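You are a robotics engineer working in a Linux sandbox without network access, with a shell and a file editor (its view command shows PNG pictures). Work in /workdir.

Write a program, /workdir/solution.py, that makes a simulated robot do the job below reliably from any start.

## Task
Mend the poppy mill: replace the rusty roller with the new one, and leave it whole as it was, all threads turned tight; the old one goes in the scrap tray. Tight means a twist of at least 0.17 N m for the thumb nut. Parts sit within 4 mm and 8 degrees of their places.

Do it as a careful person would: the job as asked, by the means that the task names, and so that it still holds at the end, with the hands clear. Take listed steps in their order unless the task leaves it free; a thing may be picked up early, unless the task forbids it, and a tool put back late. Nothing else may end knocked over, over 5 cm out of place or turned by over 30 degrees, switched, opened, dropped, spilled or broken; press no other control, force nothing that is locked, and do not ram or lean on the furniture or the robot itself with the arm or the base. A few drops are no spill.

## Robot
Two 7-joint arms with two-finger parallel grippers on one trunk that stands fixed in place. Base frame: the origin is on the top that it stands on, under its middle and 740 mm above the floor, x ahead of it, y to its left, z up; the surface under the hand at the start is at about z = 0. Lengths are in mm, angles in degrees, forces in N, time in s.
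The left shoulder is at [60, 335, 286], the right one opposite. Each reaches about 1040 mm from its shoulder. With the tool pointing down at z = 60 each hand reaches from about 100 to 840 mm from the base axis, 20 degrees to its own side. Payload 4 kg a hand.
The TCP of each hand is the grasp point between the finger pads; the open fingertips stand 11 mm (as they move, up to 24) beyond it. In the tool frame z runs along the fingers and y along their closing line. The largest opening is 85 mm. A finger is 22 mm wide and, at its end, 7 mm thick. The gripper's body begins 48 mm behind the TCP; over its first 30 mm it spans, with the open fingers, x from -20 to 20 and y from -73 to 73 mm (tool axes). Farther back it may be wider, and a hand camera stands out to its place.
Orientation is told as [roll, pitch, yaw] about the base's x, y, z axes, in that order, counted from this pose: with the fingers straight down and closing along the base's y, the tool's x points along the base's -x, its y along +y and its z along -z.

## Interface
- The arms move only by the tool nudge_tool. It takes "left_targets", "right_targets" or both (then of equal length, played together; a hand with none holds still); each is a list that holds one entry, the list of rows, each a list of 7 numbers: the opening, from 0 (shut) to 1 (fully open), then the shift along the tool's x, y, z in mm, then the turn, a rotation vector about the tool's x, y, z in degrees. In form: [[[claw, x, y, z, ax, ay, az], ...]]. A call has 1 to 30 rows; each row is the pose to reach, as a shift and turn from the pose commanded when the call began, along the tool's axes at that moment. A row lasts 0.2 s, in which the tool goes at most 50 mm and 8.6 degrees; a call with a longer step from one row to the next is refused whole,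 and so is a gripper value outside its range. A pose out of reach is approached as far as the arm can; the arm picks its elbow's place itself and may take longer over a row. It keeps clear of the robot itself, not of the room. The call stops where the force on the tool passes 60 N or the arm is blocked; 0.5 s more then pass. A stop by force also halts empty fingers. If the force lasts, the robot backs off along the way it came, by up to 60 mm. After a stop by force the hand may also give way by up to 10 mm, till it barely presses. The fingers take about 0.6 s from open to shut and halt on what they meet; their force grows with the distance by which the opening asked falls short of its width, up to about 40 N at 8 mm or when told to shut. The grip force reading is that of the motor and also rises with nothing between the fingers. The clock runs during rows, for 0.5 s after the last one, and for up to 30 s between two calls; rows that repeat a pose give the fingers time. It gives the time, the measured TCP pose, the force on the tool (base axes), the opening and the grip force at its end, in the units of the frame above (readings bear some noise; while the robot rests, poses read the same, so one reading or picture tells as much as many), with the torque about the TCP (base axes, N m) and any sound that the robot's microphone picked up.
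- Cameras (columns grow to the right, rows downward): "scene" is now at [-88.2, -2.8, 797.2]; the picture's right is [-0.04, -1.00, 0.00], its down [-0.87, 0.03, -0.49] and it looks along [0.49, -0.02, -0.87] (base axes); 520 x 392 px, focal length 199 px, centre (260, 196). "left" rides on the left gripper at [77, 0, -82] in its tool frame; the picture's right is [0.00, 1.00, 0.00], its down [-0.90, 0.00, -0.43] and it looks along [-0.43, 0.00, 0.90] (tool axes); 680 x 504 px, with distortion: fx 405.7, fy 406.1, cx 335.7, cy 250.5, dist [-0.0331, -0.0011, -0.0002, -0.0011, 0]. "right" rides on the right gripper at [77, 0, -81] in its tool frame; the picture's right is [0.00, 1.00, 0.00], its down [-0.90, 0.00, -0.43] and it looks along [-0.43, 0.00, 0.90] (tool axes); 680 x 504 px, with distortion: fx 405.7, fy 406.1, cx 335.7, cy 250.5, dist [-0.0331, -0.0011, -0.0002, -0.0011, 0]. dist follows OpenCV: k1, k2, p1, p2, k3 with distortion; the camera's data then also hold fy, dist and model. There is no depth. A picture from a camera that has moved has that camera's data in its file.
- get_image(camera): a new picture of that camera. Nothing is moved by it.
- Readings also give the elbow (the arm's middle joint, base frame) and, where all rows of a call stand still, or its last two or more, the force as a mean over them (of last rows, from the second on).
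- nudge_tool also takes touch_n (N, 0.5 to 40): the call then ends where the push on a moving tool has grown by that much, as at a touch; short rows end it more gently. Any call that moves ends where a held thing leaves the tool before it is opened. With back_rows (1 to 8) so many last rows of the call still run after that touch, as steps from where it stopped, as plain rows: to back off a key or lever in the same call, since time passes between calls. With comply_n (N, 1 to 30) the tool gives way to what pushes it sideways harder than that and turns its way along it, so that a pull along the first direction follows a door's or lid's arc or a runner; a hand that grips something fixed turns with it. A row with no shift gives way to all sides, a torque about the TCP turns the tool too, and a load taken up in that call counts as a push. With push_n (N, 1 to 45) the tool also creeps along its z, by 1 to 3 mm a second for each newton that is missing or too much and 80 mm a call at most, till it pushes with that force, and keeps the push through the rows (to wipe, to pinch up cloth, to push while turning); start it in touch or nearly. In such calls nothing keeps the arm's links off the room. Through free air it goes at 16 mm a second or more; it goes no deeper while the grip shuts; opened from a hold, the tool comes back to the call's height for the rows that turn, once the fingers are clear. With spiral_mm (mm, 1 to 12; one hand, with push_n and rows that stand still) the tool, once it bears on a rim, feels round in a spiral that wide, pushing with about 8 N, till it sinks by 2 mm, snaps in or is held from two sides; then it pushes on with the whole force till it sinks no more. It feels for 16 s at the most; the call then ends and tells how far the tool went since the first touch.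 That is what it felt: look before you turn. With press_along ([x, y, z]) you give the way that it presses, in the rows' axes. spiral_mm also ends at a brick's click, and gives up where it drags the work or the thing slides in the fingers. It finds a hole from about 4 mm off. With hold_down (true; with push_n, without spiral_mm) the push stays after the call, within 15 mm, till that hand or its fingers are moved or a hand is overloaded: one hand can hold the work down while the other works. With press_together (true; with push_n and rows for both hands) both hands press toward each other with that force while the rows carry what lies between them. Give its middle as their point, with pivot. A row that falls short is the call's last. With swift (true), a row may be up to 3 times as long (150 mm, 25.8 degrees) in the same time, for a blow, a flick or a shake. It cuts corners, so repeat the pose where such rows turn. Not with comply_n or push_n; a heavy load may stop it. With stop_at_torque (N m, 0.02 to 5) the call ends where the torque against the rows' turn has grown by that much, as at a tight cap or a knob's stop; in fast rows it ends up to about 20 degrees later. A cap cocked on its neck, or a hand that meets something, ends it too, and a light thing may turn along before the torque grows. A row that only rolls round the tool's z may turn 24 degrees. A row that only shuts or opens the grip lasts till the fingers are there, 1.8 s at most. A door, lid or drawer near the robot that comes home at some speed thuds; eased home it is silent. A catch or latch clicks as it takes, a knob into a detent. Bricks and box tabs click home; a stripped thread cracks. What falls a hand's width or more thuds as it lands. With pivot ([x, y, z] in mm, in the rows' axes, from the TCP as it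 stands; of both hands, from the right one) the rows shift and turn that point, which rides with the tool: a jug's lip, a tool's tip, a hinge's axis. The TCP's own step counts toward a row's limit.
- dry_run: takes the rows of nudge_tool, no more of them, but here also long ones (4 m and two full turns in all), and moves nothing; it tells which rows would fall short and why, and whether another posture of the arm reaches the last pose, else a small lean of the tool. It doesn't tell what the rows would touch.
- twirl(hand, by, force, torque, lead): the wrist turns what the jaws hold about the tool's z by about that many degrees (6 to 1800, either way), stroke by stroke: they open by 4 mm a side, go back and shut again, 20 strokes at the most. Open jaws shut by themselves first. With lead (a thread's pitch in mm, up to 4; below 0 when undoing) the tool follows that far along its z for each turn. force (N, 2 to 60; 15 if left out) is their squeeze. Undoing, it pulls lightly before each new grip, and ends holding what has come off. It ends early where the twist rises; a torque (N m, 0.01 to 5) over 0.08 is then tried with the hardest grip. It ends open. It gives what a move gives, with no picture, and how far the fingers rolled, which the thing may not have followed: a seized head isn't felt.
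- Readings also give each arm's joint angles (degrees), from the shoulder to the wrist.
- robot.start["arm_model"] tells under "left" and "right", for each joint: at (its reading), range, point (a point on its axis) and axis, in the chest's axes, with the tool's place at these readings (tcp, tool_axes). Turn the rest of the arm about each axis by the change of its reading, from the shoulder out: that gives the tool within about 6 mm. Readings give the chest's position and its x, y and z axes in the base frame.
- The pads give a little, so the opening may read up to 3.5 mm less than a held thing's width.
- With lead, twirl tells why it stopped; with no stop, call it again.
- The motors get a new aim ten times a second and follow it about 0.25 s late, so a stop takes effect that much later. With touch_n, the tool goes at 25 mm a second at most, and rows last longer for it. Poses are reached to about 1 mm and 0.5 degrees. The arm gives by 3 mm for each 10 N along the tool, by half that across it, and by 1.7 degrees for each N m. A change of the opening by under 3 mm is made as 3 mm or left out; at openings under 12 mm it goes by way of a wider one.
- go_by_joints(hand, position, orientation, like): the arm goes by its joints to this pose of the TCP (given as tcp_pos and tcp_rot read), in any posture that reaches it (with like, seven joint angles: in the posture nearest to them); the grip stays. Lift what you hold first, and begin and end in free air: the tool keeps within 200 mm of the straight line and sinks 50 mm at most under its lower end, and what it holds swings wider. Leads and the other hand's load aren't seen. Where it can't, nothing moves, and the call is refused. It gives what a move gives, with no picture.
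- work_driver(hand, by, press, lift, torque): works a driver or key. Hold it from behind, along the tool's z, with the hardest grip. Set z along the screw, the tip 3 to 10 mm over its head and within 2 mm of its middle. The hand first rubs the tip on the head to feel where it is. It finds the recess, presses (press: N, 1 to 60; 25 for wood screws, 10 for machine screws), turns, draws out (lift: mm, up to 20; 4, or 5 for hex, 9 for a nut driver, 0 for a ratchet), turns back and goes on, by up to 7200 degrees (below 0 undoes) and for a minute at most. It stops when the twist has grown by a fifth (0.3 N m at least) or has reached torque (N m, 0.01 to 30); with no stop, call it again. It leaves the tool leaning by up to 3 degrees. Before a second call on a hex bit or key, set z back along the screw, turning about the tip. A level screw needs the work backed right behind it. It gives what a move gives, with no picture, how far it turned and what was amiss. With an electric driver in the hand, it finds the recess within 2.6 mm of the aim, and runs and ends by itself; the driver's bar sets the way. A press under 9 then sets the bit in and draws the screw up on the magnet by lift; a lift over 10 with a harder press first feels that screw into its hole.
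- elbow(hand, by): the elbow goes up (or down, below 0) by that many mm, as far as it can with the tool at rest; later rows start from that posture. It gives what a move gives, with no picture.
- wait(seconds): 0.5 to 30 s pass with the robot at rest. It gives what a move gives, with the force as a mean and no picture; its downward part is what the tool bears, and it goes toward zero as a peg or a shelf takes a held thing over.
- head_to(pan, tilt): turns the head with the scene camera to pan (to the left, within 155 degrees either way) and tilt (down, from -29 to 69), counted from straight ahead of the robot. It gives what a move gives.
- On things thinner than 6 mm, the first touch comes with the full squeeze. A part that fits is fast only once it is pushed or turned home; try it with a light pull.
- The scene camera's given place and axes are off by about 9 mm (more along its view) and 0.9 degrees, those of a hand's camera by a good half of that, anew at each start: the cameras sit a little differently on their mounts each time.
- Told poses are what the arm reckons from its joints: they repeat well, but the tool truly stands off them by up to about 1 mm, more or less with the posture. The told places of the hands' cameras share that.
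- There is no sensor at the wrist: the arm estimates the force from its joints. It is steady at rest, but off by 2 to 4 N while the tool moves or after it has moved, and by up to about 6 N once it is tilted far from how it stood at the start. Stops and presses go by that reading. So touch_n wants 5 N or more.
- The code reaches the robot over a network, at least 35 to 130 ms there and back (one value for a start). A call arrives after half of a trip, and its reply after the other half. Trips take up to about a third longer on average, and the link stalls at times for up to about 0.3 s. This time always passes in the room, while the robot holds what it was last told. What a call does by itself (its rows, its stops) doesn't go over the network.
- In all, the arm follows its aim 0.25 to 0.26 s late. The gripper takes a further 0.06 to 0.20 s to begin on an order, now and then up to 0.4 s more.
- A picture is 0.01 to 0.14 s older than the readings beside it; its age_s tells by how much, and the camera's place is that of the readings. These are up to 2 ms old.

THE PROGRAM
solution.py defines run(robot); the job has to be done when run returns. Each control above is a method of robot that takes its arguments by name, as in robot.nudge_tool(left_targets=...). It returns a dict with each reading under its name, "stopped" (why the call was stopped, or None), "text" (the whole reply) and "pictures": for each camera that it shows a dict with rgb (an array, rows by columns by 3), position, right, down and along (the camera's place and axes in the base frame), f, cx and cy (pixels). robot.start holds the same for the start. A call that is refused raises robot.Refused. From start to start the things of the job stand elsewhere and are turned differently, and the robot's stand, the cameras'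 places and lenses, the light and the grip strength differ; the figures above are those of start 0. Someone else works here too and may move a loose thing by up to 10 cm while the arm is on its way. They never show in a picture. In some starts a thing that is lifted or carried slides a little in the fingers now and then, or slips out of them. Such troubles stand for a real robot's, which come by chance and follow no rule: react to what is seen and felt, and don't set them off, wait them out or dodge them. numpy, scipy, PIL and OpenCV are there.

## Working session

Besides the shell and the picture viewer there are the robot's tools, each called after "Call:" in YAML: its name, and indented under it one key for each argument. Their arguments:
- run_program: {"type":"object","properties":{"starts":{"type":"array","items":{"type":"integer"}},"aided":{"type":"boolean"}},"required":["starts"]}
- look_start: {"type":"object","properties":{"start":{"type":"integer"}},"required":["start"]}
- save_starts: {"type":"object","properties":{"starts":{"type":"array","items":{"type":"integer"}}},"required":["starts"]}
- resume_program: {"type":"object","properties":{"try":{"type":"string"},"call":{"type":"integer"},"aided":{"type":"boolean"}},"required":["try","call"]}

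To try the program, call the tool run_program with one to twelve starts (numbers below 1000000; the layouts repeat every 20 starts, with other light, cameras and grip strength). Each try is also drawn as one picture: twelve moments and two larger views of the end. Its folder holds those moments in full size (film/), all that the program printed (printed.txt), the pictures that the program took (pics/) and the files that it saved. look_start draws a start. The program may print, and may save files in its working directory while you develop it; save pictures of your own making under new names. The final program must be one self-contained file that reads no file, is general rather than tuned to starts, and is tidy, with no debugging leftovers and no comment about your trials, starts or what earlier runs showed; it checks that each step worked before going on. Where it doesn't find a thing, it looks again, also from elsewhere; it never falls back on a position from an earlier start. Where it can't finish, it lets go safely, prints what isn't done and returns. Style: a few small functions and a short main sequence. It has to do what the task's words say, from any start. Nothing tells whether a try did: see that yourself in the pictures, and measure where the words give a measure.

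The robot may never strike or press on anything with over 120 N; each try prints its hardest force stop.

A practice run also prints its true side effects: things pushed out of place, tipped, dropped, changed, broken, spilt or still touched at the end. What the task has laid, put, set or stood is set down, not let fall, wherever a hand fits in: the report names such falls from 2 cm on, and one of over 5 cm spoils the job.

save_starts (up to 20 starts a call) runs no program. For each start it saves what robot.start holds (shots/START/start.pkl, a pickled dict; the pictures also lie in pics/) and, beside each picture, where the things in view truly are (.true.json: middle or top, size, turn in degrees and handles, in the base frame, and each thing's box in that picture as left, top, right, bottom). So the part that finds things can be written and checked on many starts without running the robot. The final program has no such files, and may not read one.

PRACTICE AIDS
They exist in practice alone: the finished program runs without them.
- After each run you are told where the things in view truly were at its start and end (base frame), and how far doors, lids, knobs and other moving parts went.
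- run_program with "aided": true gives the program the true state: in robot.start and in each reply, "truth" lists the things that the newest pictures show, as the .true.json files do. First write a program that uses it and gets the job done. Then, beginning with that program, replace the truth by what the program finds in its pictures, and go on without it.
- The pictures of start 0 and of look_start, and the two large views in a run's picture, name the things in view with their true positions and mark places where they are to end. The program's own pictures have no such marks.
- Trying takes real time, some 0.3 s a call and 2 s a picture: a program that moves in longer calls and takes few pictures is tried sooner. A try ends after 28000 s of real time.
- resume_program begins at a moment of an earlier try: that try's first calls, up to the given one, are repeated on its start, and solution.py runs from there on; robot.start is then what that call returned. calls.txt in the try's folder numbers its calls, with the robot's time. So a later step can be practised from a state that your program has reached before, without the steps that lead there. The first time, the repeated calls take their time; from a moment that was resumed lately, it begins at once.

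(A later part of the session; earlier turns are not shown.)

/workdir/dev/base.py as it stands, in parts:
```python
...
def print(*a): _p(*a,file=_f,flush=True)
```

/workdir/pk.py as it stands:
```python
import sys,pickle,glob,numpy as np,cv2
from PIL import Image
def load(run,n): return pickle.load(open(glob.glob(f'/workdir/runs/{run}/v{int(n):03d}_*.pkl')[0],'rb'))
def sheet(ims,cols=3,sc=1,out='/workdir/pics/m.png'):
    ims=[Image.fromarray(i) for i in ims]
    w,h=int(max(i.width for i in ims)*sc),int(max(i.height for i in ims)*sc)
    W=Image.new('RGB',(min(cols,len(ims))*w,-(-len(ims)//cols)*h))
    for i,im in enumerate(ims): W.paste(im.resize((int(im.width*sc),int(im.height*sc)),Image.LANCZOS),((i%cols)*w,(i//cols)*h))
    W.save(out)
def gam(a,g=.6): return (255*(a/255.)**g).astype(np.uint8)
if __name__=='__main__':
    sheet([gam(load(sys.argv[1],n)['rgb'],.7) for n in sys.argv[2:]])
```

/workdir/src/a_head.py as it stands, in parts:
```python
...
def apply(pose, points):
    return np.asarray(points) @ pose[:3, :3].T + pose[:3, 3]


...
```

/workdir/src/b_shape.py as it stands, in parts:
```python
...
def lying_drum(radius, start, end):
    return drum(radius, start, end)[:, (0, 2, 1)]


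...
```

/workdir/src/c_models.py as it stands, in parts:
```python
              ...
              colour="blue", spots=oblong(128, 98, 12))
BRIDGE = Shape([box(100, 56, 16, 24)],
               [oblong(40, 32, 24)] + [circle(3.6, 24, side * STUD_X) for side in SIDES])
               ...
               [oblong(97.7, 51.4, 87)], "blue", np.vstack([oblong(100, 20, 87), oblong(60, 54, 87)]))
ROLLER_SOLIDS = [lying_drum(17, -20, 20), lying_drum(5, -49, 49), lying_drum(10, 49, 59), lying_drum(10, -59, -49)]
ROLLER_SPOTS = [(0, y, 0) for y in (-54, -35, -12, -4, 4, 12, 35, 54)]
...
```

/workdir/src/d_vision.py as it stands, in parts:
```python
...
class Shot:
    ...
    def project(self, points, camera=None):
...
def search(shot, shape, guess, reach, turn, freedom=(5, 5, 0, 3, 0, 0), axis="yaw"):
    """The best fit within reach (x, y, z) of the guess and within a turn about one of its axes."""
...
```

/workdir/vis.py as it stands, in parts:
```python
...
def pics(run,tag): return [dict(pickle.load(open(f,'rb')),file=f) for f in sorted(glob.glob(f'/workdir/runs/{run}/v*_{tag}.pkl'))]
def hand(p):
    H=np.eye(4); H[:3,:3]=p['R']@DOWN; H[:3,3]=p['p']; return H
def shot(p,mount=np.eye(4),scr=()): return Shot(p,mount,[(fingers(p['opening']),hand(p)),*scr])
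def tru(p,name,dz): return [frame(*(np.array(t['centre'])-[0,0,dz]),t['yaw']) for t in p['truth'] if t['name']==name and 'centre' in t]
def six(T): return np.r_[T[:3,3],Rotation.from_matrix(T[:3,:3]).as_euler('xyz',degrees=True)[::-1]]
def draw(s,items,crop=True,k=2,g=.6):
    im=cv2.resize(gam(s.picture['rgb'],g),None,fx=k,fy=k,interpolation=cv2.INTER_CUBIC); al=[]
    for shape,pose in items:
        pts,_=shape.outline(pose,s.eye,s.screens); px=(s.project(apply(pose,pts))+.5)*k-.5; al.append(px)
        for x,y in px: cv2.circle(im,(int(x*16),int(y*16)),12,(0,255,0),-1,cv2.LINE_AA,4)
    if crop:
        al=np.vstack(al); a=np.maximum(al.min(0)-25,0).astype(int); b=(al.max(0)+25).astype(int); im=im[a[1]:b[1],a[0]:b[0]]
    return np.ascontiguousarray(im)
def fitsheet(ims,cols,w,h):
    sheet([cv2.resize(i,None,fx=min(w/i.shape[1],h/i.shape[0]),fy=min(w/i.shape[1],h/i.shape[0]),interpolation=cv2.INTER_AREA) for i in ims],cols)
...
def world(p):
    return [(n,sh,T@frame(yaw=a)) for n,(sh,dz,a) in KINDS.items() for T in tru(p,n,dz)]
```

View /workdir/pics/m.png

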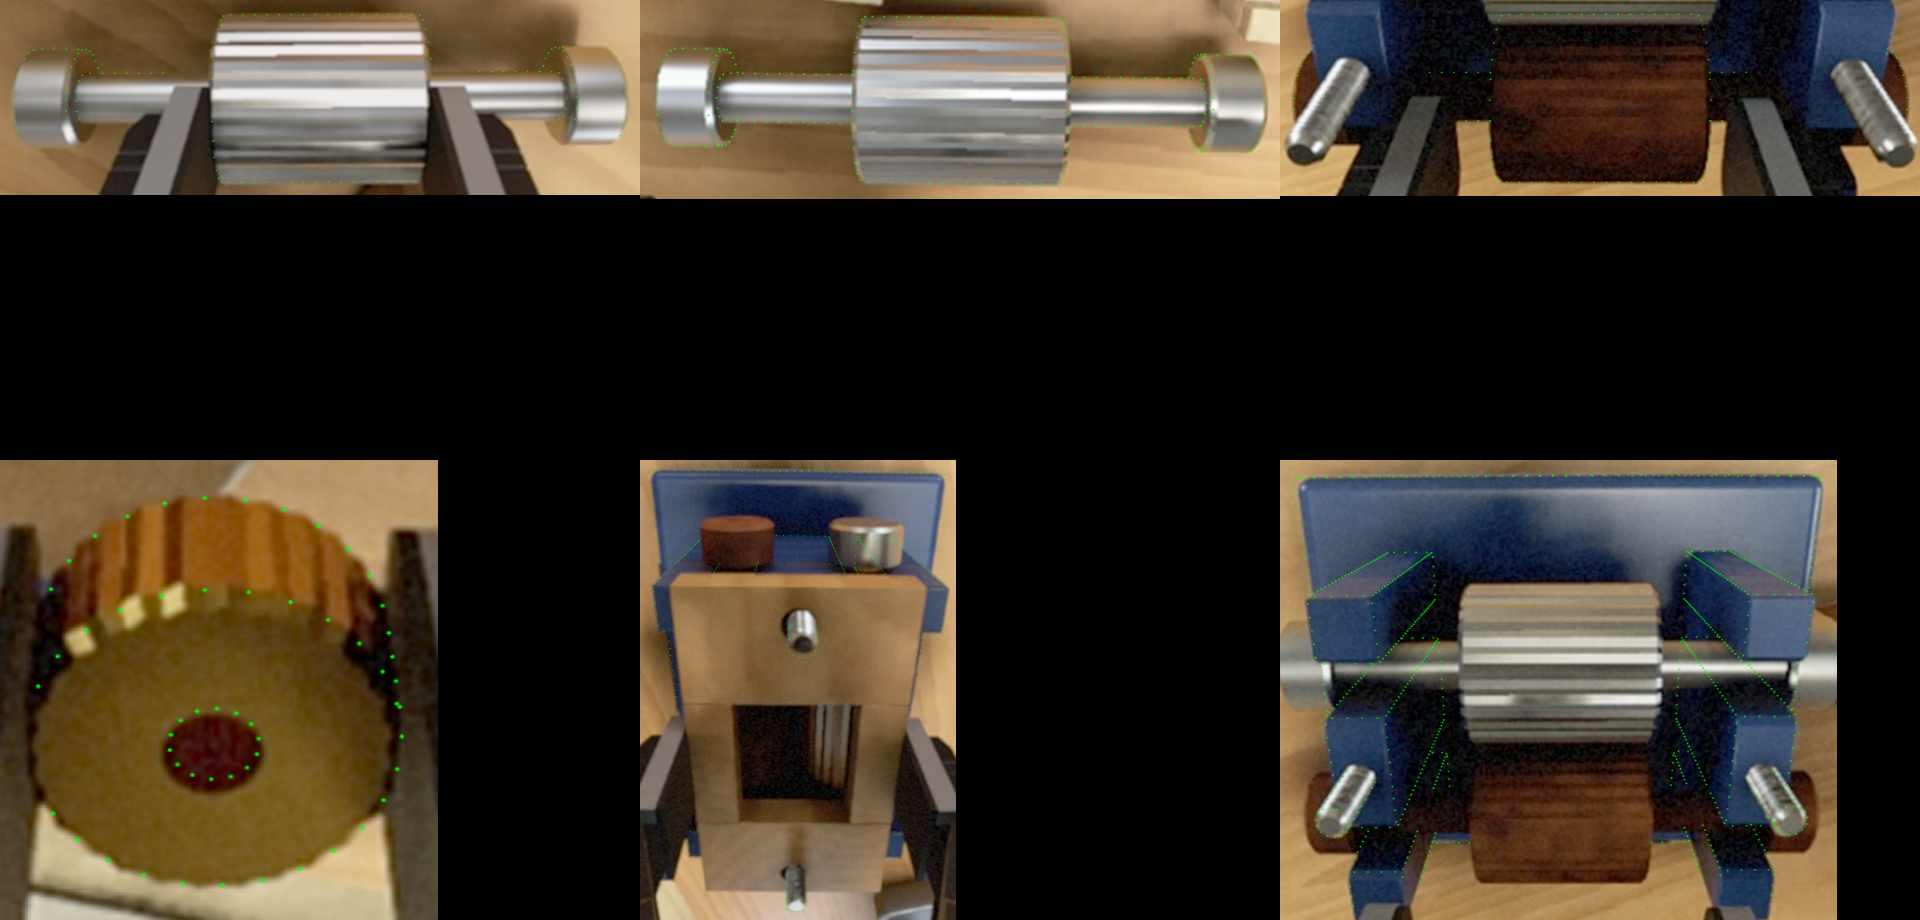

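```bash
cd /workdir; cat > t_bias.py <<'E'
from vis import *
import sys
M=pickle.load(open('mounts.pkl','rb')); R9=[os.path.basename(d) for d in sorted(glob.glob('runs/009*'))]
name,h=(('roller','left'),('poppy hopper','right'))[int(sys.argv[1])]
for tag in ('pre','near','held'):
    E=[];E2=[]
    for run in R9:
        for p in [p for p in pics(run,tag) if p['hand']==h][:2]:
            W=world(p); c=[w for w in W if w[0]==name]
            if not c: continue
            _,shape,T=c[0]; s=shot(p,M[run,h]); H=inv(hand(p))
            f=search(s,shape,T,(4,4,0),2,(3,3,0,2,0,0)); E.append(np.r_[(H@f.pose-H@T)[:3,3],f.support])
            f=Fit(s,shape,f.pose,(3,3,3,2,0,0)); E2.append(np.r_[(H@f.pose-H@T)[:3,3],(H@T)[:3,3]])
    print(name,tag,len(E),'z fixed',np.mean(E,0),np.std(E,0),'z free',np.mean(E2,0),np.std(E2,0))
E
(python3 t_bias.py 0 >/tmp/a.txt 2>&1 & python3 t_bias.py 1 >/tmp/b.txt 2>&1; wait); cat /tmp/a.txt /tmp/b.txt
```

```text
roller pre 24 z fixed [ 0.31 -0.05  0.    0.68] [0.87 0.53 0.   0.05] z free [   1.04   -0.01   -2.02   -1.95    0.01 -119.9 ] [0.8  0.53 0.45 3.18 0.71 8.86]
roller near 24 z fixed [ 0.63  0.02 -0.    0.69] [0.82 0.54 0.   0.04] z free [  1.1   -0.07  -0.99  -0.02  -0.11 -65.9 ] [0.74 0.58 0.43 0.54 0.43 0.42]
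roller held 24 z fixed [0.89 0.   0.   0.69] [1.03 0.56 0.   0.07] z free [  1.15  -0.07  -0.39   0.1    0.11 -31.22] [0.93 0.59 0.43 0.66 0.36 0.49]
poppy hopper pre 24 z fixed [ 0.04 -0.08  0.    0.93] [0.51 0.65 0.   0.04] z free [   0.1    -0.08   -0.23   -0.27    0.15 -162.79] [0.51 0.65 0.25 0.71 0.77 0.28]
poppy hopper near 24 z fixed [ 0.28 -0.03  0.    0.9 ] [0.45 0.61 0.   0.06] z free [   0.32   -0.02   -0.1    -0.01    0.19 -118.18] [0.39 0.6  0.28 0.48 0.51 0.32]
poppy hopper held 24 z fixed [ 0.69 -0.1   0.    0.71] [0.35 0.71 0.   0.08] z free [  0.45  -0.12   0.73   0.06   0.01 -83.81] [0.38 0.68 0.35 0.57 0.56 0.9 ]
```

```bash
cd /workdir; python3 - <<'E'
s=open('src/c_models.py').read()
s=s.replace("[lying_drum(17, -20, 20), lying_drum(5, -49, 49), lying_drum(10, 49, 59), lying_drum(10, -59, -49)]","[lying_drum(*size) for size in ((16.7, -19.7, 19.7), (4.6, -49, 49), (9.5, 49, 58.4), (9.5, -58.4, -49))]")
s=s.replace("box(100, 56, 16, 24)","box(100, 56, 14, 24)")
open('src/c_models.py','w').write(s)
E
sed -i 's/^  dims(NEW_ROLLER.*//' t_dim.py
(python3 t_bias.py 0 >/tmp/a.txt 2>&1 & python3 t_dim.py b >/tmp/b.txt 2>&1; wait); cat /tmp/a.txt /tmp/b.txt
cat > t_show.py <<'E'
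from vis import *
M=pickle.load(open('mounts.pkl','rb')); ims=[]
for run,tag,k,name in (('008_start0','bridgepat',0,'bearing bridge'),('008_start15','bridgeheld',2,'bearing bridge'),('008_start7','bridgepnear',0,'bearing bridge'),('008_start7','bridgeon',0,'bearing bridge'),('009_start104','held',3,'poppy hopper'),('009_start105','held',0,'roller')):
    p=pics(run,tag)[k]; W=world(p); _,shape,T=min([w for w in W if w[0]==name],key=lambda w:gap(w[2],hand(p)))
    s=shot(p,M[run,p['hand']],[(b,c) for a,b,c in W if c is not T]); f=search(s,shape,T,(4,4,2),2,(2,2,3,1,0,.3)); print(name,f.support,six(inv(hand(p))@f.pose),six(inv(hand(p))@T)); ims.append(draw(s,[(shape,f.pose)],k=3))
fitsheet(ims,3,640,560)
E
python3 t_show.py
```

```text
roller pre 24 z fixed [ 0.43 -0.06  0.    0.74] [0.89 0.5  0.   0.04] z free [   0.18   -0.06    0.65   -1.95    0.01 -119.9 ] [0.83 0.51 0.54 3.18 0.71 8.86]
roller near 24 z fixed [ 0.54 -0.09 -0.    0.68] [0.79 0.46 0.   0.07] z free [  0.06   0.02   1.05  -0.02  -0.11 -65.9 ] [0.72 0.55 0.37 0.54 0.43 0.42]
roller held 24 z fixed [0.53 0.01 0.   0.58] [0.96 0.6  0.   0.07] z free [  0.13   0.02   0.88   0.1    0.11 -31.22] [1.03 0.56 0.51 0.66 0.36 0.49]
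bearing bridge 12 support [0.73 0.88 0.97]
   0 lo [-49.66 -27.85  14.81] hi [49.67 27.76 25.35] size [99.33 55.61]
   1 lo [-20.14 -15.98  25.85] hi [19.14 15.76 24.  ] size [39.28 31.74]
   2 lo [37.06 -3.63 25.4 ] hi [43.93  3.49 24.  ] size [6.88 7.12]
   3 lo [-44.68  -3.64  25.87] hi [-37.32   3.58  24.  ] size [7.36 7.23]
bearing bridge 0.8800900616322024 [  1.3   -1.67 -31.52  -0.34  -0.4    0.37] [  0.53  -0.29 -32.3   -0.    -0.4    0.2 ]
bearing bridge 0.8782384451538015 [  2.11   0.01 -31.21  -0.67  -0.1    0.19] [  0.52  -0.43 -31.8    0.1   -0.1    0.1 ]
bearing bridge 0.8861927364115607 [  0.28   0.23 -81.27  -0.09   0.     0.22] [  0.2   -0.96 -81.5    0.     0.     0.1 ]
bearing bridge 0.8630895775825674 [   6.47   -0.41 -106.03   -0.17   -0.8     0.07] [   6.97   -0.3  -105.71    0.3    -0.8     0.1 ]
poppy hopper 0.9010416666666666 [  0.43  -0.33 -82.67  -0.08   0.    -0.03] [ -0.13   0.18 -83.4   -0.2    0.     0.  ]
roller 0.7050140370743754 [ -0.32  -0.17 -29.9    0.06  -0.1   -0.07] [ -0.53  -0.13 -30.6   -0.1   -0.1    0.  ]
```

View /workdir/pics/m.png

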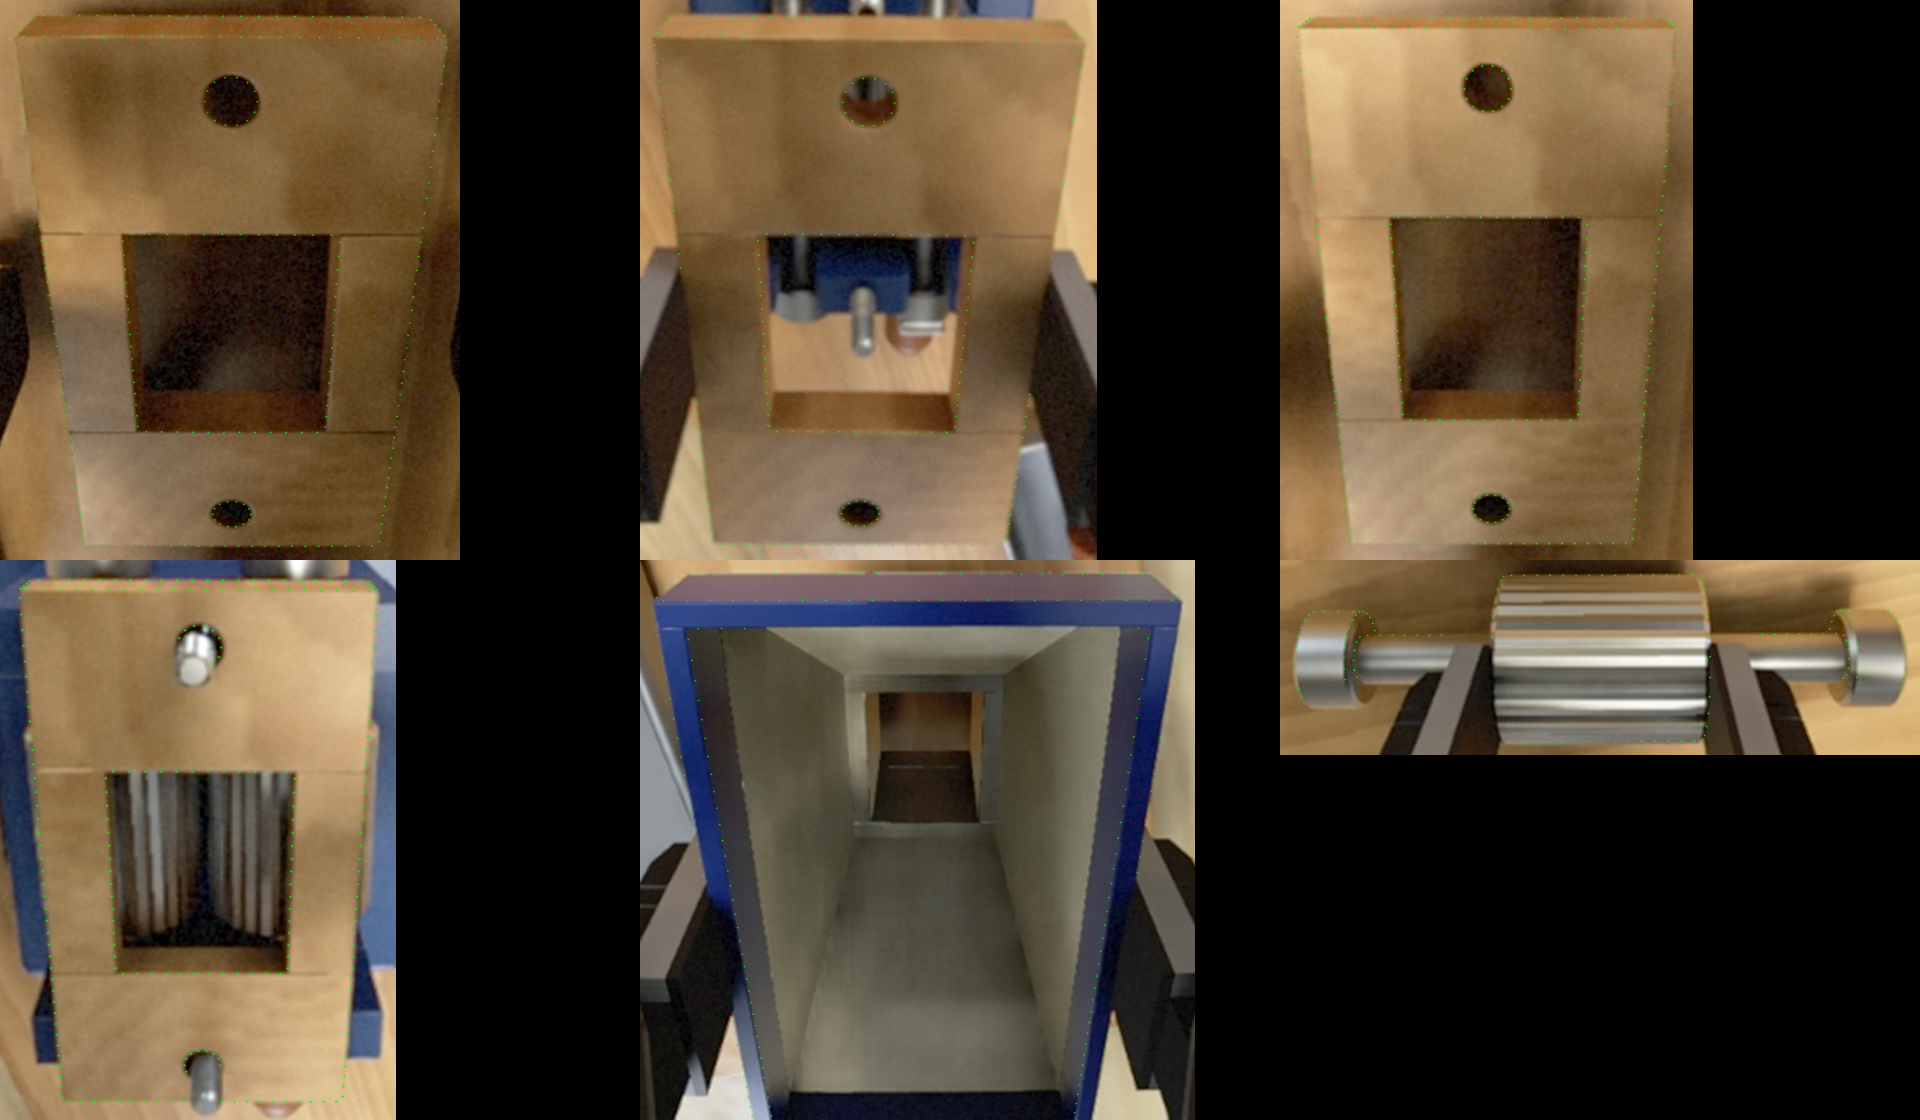

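```bash
cd /workdir; grep -n twirl dev/e[1-4].py | cut -c1-220; grep -h -E "rolled" runs/00[2-8]*/printed.txt runs/00[2-8]*/log.txt 2>/dev/null | sed -E 's/ +/ /g; s/\[ /[/g; s/ \]/]/g' | cut -c1-330 | head -20
python3 - <<'E'
from vis import *
M=pickle.load(open('mounts.pkl','rb')); ims=[]
for k in (103,105,108,109,111,116):
    run=f'009_start{k}'; p=pics(run,'rollerfar')[0]; s=shot(p,M[run,'left']); B=tru(p,'poppy mill board',17)[0]
    X,Y=np.meshgrid(np.arange(-320,-120,.5),np.arange(60,-60,-.5)); px=s.project(apply(B,np.stack([X,Y,X*0+32],-1)))
    im=cv2.remap(gam(p['rgb'],.8),np.float32(px),None,cv2.INTER_LINEAR); im[::40,::4]=0; im[::4,::40]=0; ims.append(im)
sheet(ims,3,1.3)
E
```

```text
dev/e2.py:22:    R.note(robot.twirl(hand='right',by=-1800,force=30,torque=0.6,lead=-1.5)); R.show('twirl'); R.look(); print(truth(R.img,'thumb nut'))
dev/e3.py:21:            R.note(robot.twirl(hand='right',by=-1800,force=30,torque=0.6,lead=-1.0)); R.show('twirl'); R.look(); tr(R,'thumb nut')
twirl right t 115.7 [291.6 -9. 135.6] [-0.5, -0.5, 98.8] open 37.5 gf 0.0 F [0.2 -1. 1.2] T [0.14 0.08 0.03] J [8.0, 54.8, -82.4, 109.9, 58.6, 72.3, 168.2] ['fingers rolled: -750.0', 'strokes: 5']
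twirl right t 101.4 [292.1 -9. 138.6] [0.9, -0.1, 98.1] open 38.0 gf 0.1 F [-0.1 -1.2 -0.2] T [0.34 0.12 -0.03] J [8 52 -78 108 54 69 172] ['fingers rolled: -930.0', 'strokes: 6']
twirl right t 171.0 [291.4 -8.2 142.4] [0.2, 0.3, 98.2] open 38.0 gf 0.0 F [0. -0.5 0.7] T [0.09 0.22 -0.03] J [9 51 -78 108 54 70 172] ['fingers rolled: -720.0', 'strokes: 5']
twirl right t 239.4 [290.9 -8.6 151.5] [-0.2, -0.3, 97.6] open 24.8 gf 39.8 F [-0.2 -1.2 -0.6] T [0.23 -0.04 -0.16] J [8 51 -81 108 54 72 170] ['fingers rolled: -720.0', 'strokes: 5', 'stopped: it has come off its thread and is still held']
twirl r t 443.2 rt 1008 [291.7 -9.1 131.1] [-0.4, -0.1, -169.6] o 37.2 g 0.1 F [0. -0.3 -0.4] T [-0.01 0.1 -0.08] J [34 28 -26 110 16 45 -60] ['stops so far: 1, the hardest at 60 N', 'fingers rolled: 385.0', 'strokes: 4', 'stopped: the twist at the wrist rose to the torque asked for']
twirl r t 578.6 rt 1293 [320.1 68. 134.9] [-0.1, 0.0, 73.0] o 37.5 g 0.0 F [0.4 -0.6 1.2] T [0.04 0.18 -0.07] J [67 33 16 96 -11 52 -154] ['stops so far: 1, the hardest at 60 N', 'fingers rolled: 630.0', 'strokes: 5', 'stopped: the twist at the wrist rose to the torque asked for']
twirl r t 483.6 rt 1086 [255.8 2.8 129.5] [0.0, 0.2, 20.8] o 36.4 g 0.0 F [1. -0.9 -0.7] T [0.17 0.07 -0.15] J [13 53 -80 111 57 70 86] ['stops so far: 1, the hardest at 60 N', 'fingers rolled: 32.0', 'strokes: 2', 'stopped: the twist at the wrist rose to the torque asked for']
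twirl r t 647.0 rt 1408 [278. 81.5 130.1] [0.0, -0.2, 162.7] o 36.4 g 0.0 F [2.5 1.7 -1.5] T [-0.03 0.42 -0.15] J [55 33 -10 97 7 50 -85] ['stops so far: 1, the hardest at 60 N', 'fingers rolled: 378.0', 'strokes: 6', 'stopped: the twist at the wrist rose to the torque asked for']
twirl r t 454.5 rt 674 [254.8 -192.7 123.1] [3.0, -2.1, -2.6] o 0.0 g 34.6 F [1.2 0.7 0.3] T [0. 0.05 -0.37] J [154 -60 72 143 62 74 59] ['stops so far: 1, the hardest at 73 N', 'fingers rolled: 0.0', 'strokes: 0', 'stopped: the jaws are shut, and hold nothing']
twirl r t 532.5 rt 794 [293.6 -44.1 165.7] [2.0, -0.1, 9.2] o 0.0 g 34.3 F [1.3 0.1 0.5] T [0.14 0.26 -0.13] J [175 -54 87 116 56 76 81] ['stops so far: 1, the hardest at 73 N', 'fingers rolled: 0.0', 'strokes: 0', 'stopped: the jaws are shut, and hold nothing']
twirl r t 490.2 rt 1058 [255.3 -29.4 135.8] [0.6, -0.2, -172.9] o 12.8 g 0.1 F [0. 0.6 0.8] T [-0.17 -0.04 0.02] J [46 22 -14 116 8 43 -58] ['stops so far: 1, the hardest at 60 N', 'fingers rolled: 900.0', 'strokes: 6']
twirl r t 552.4 rt 1178 [254.5 -30.4 136.8] [0.0, -0.1, 27.5] o 12.8 g 0.0 F [-1.1 0.7 0.7] T [-0.05 -0.18 0.04] J [98 28 57 119 -32 49 -175] ['stops so far: 1, the hardest at 60 N', 'fingers rolled: 880.0', 'strokes: 6']
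twirl r t 609.6 rt 1281 [280.2 32.6 169.1] [0.7, -0.1, 10.4] o 0.0 g 30.3 F [0.1 -0.4 1.] T [0.04 0.12 0.04] J [100 81 120 105 -73 117 -158] ['stops so far: 1, the hardest at 60 N', 'fingers rolled: 0.0', 'strokes: 0', 'stopped: the jaws are shut, and hold nothing']
```

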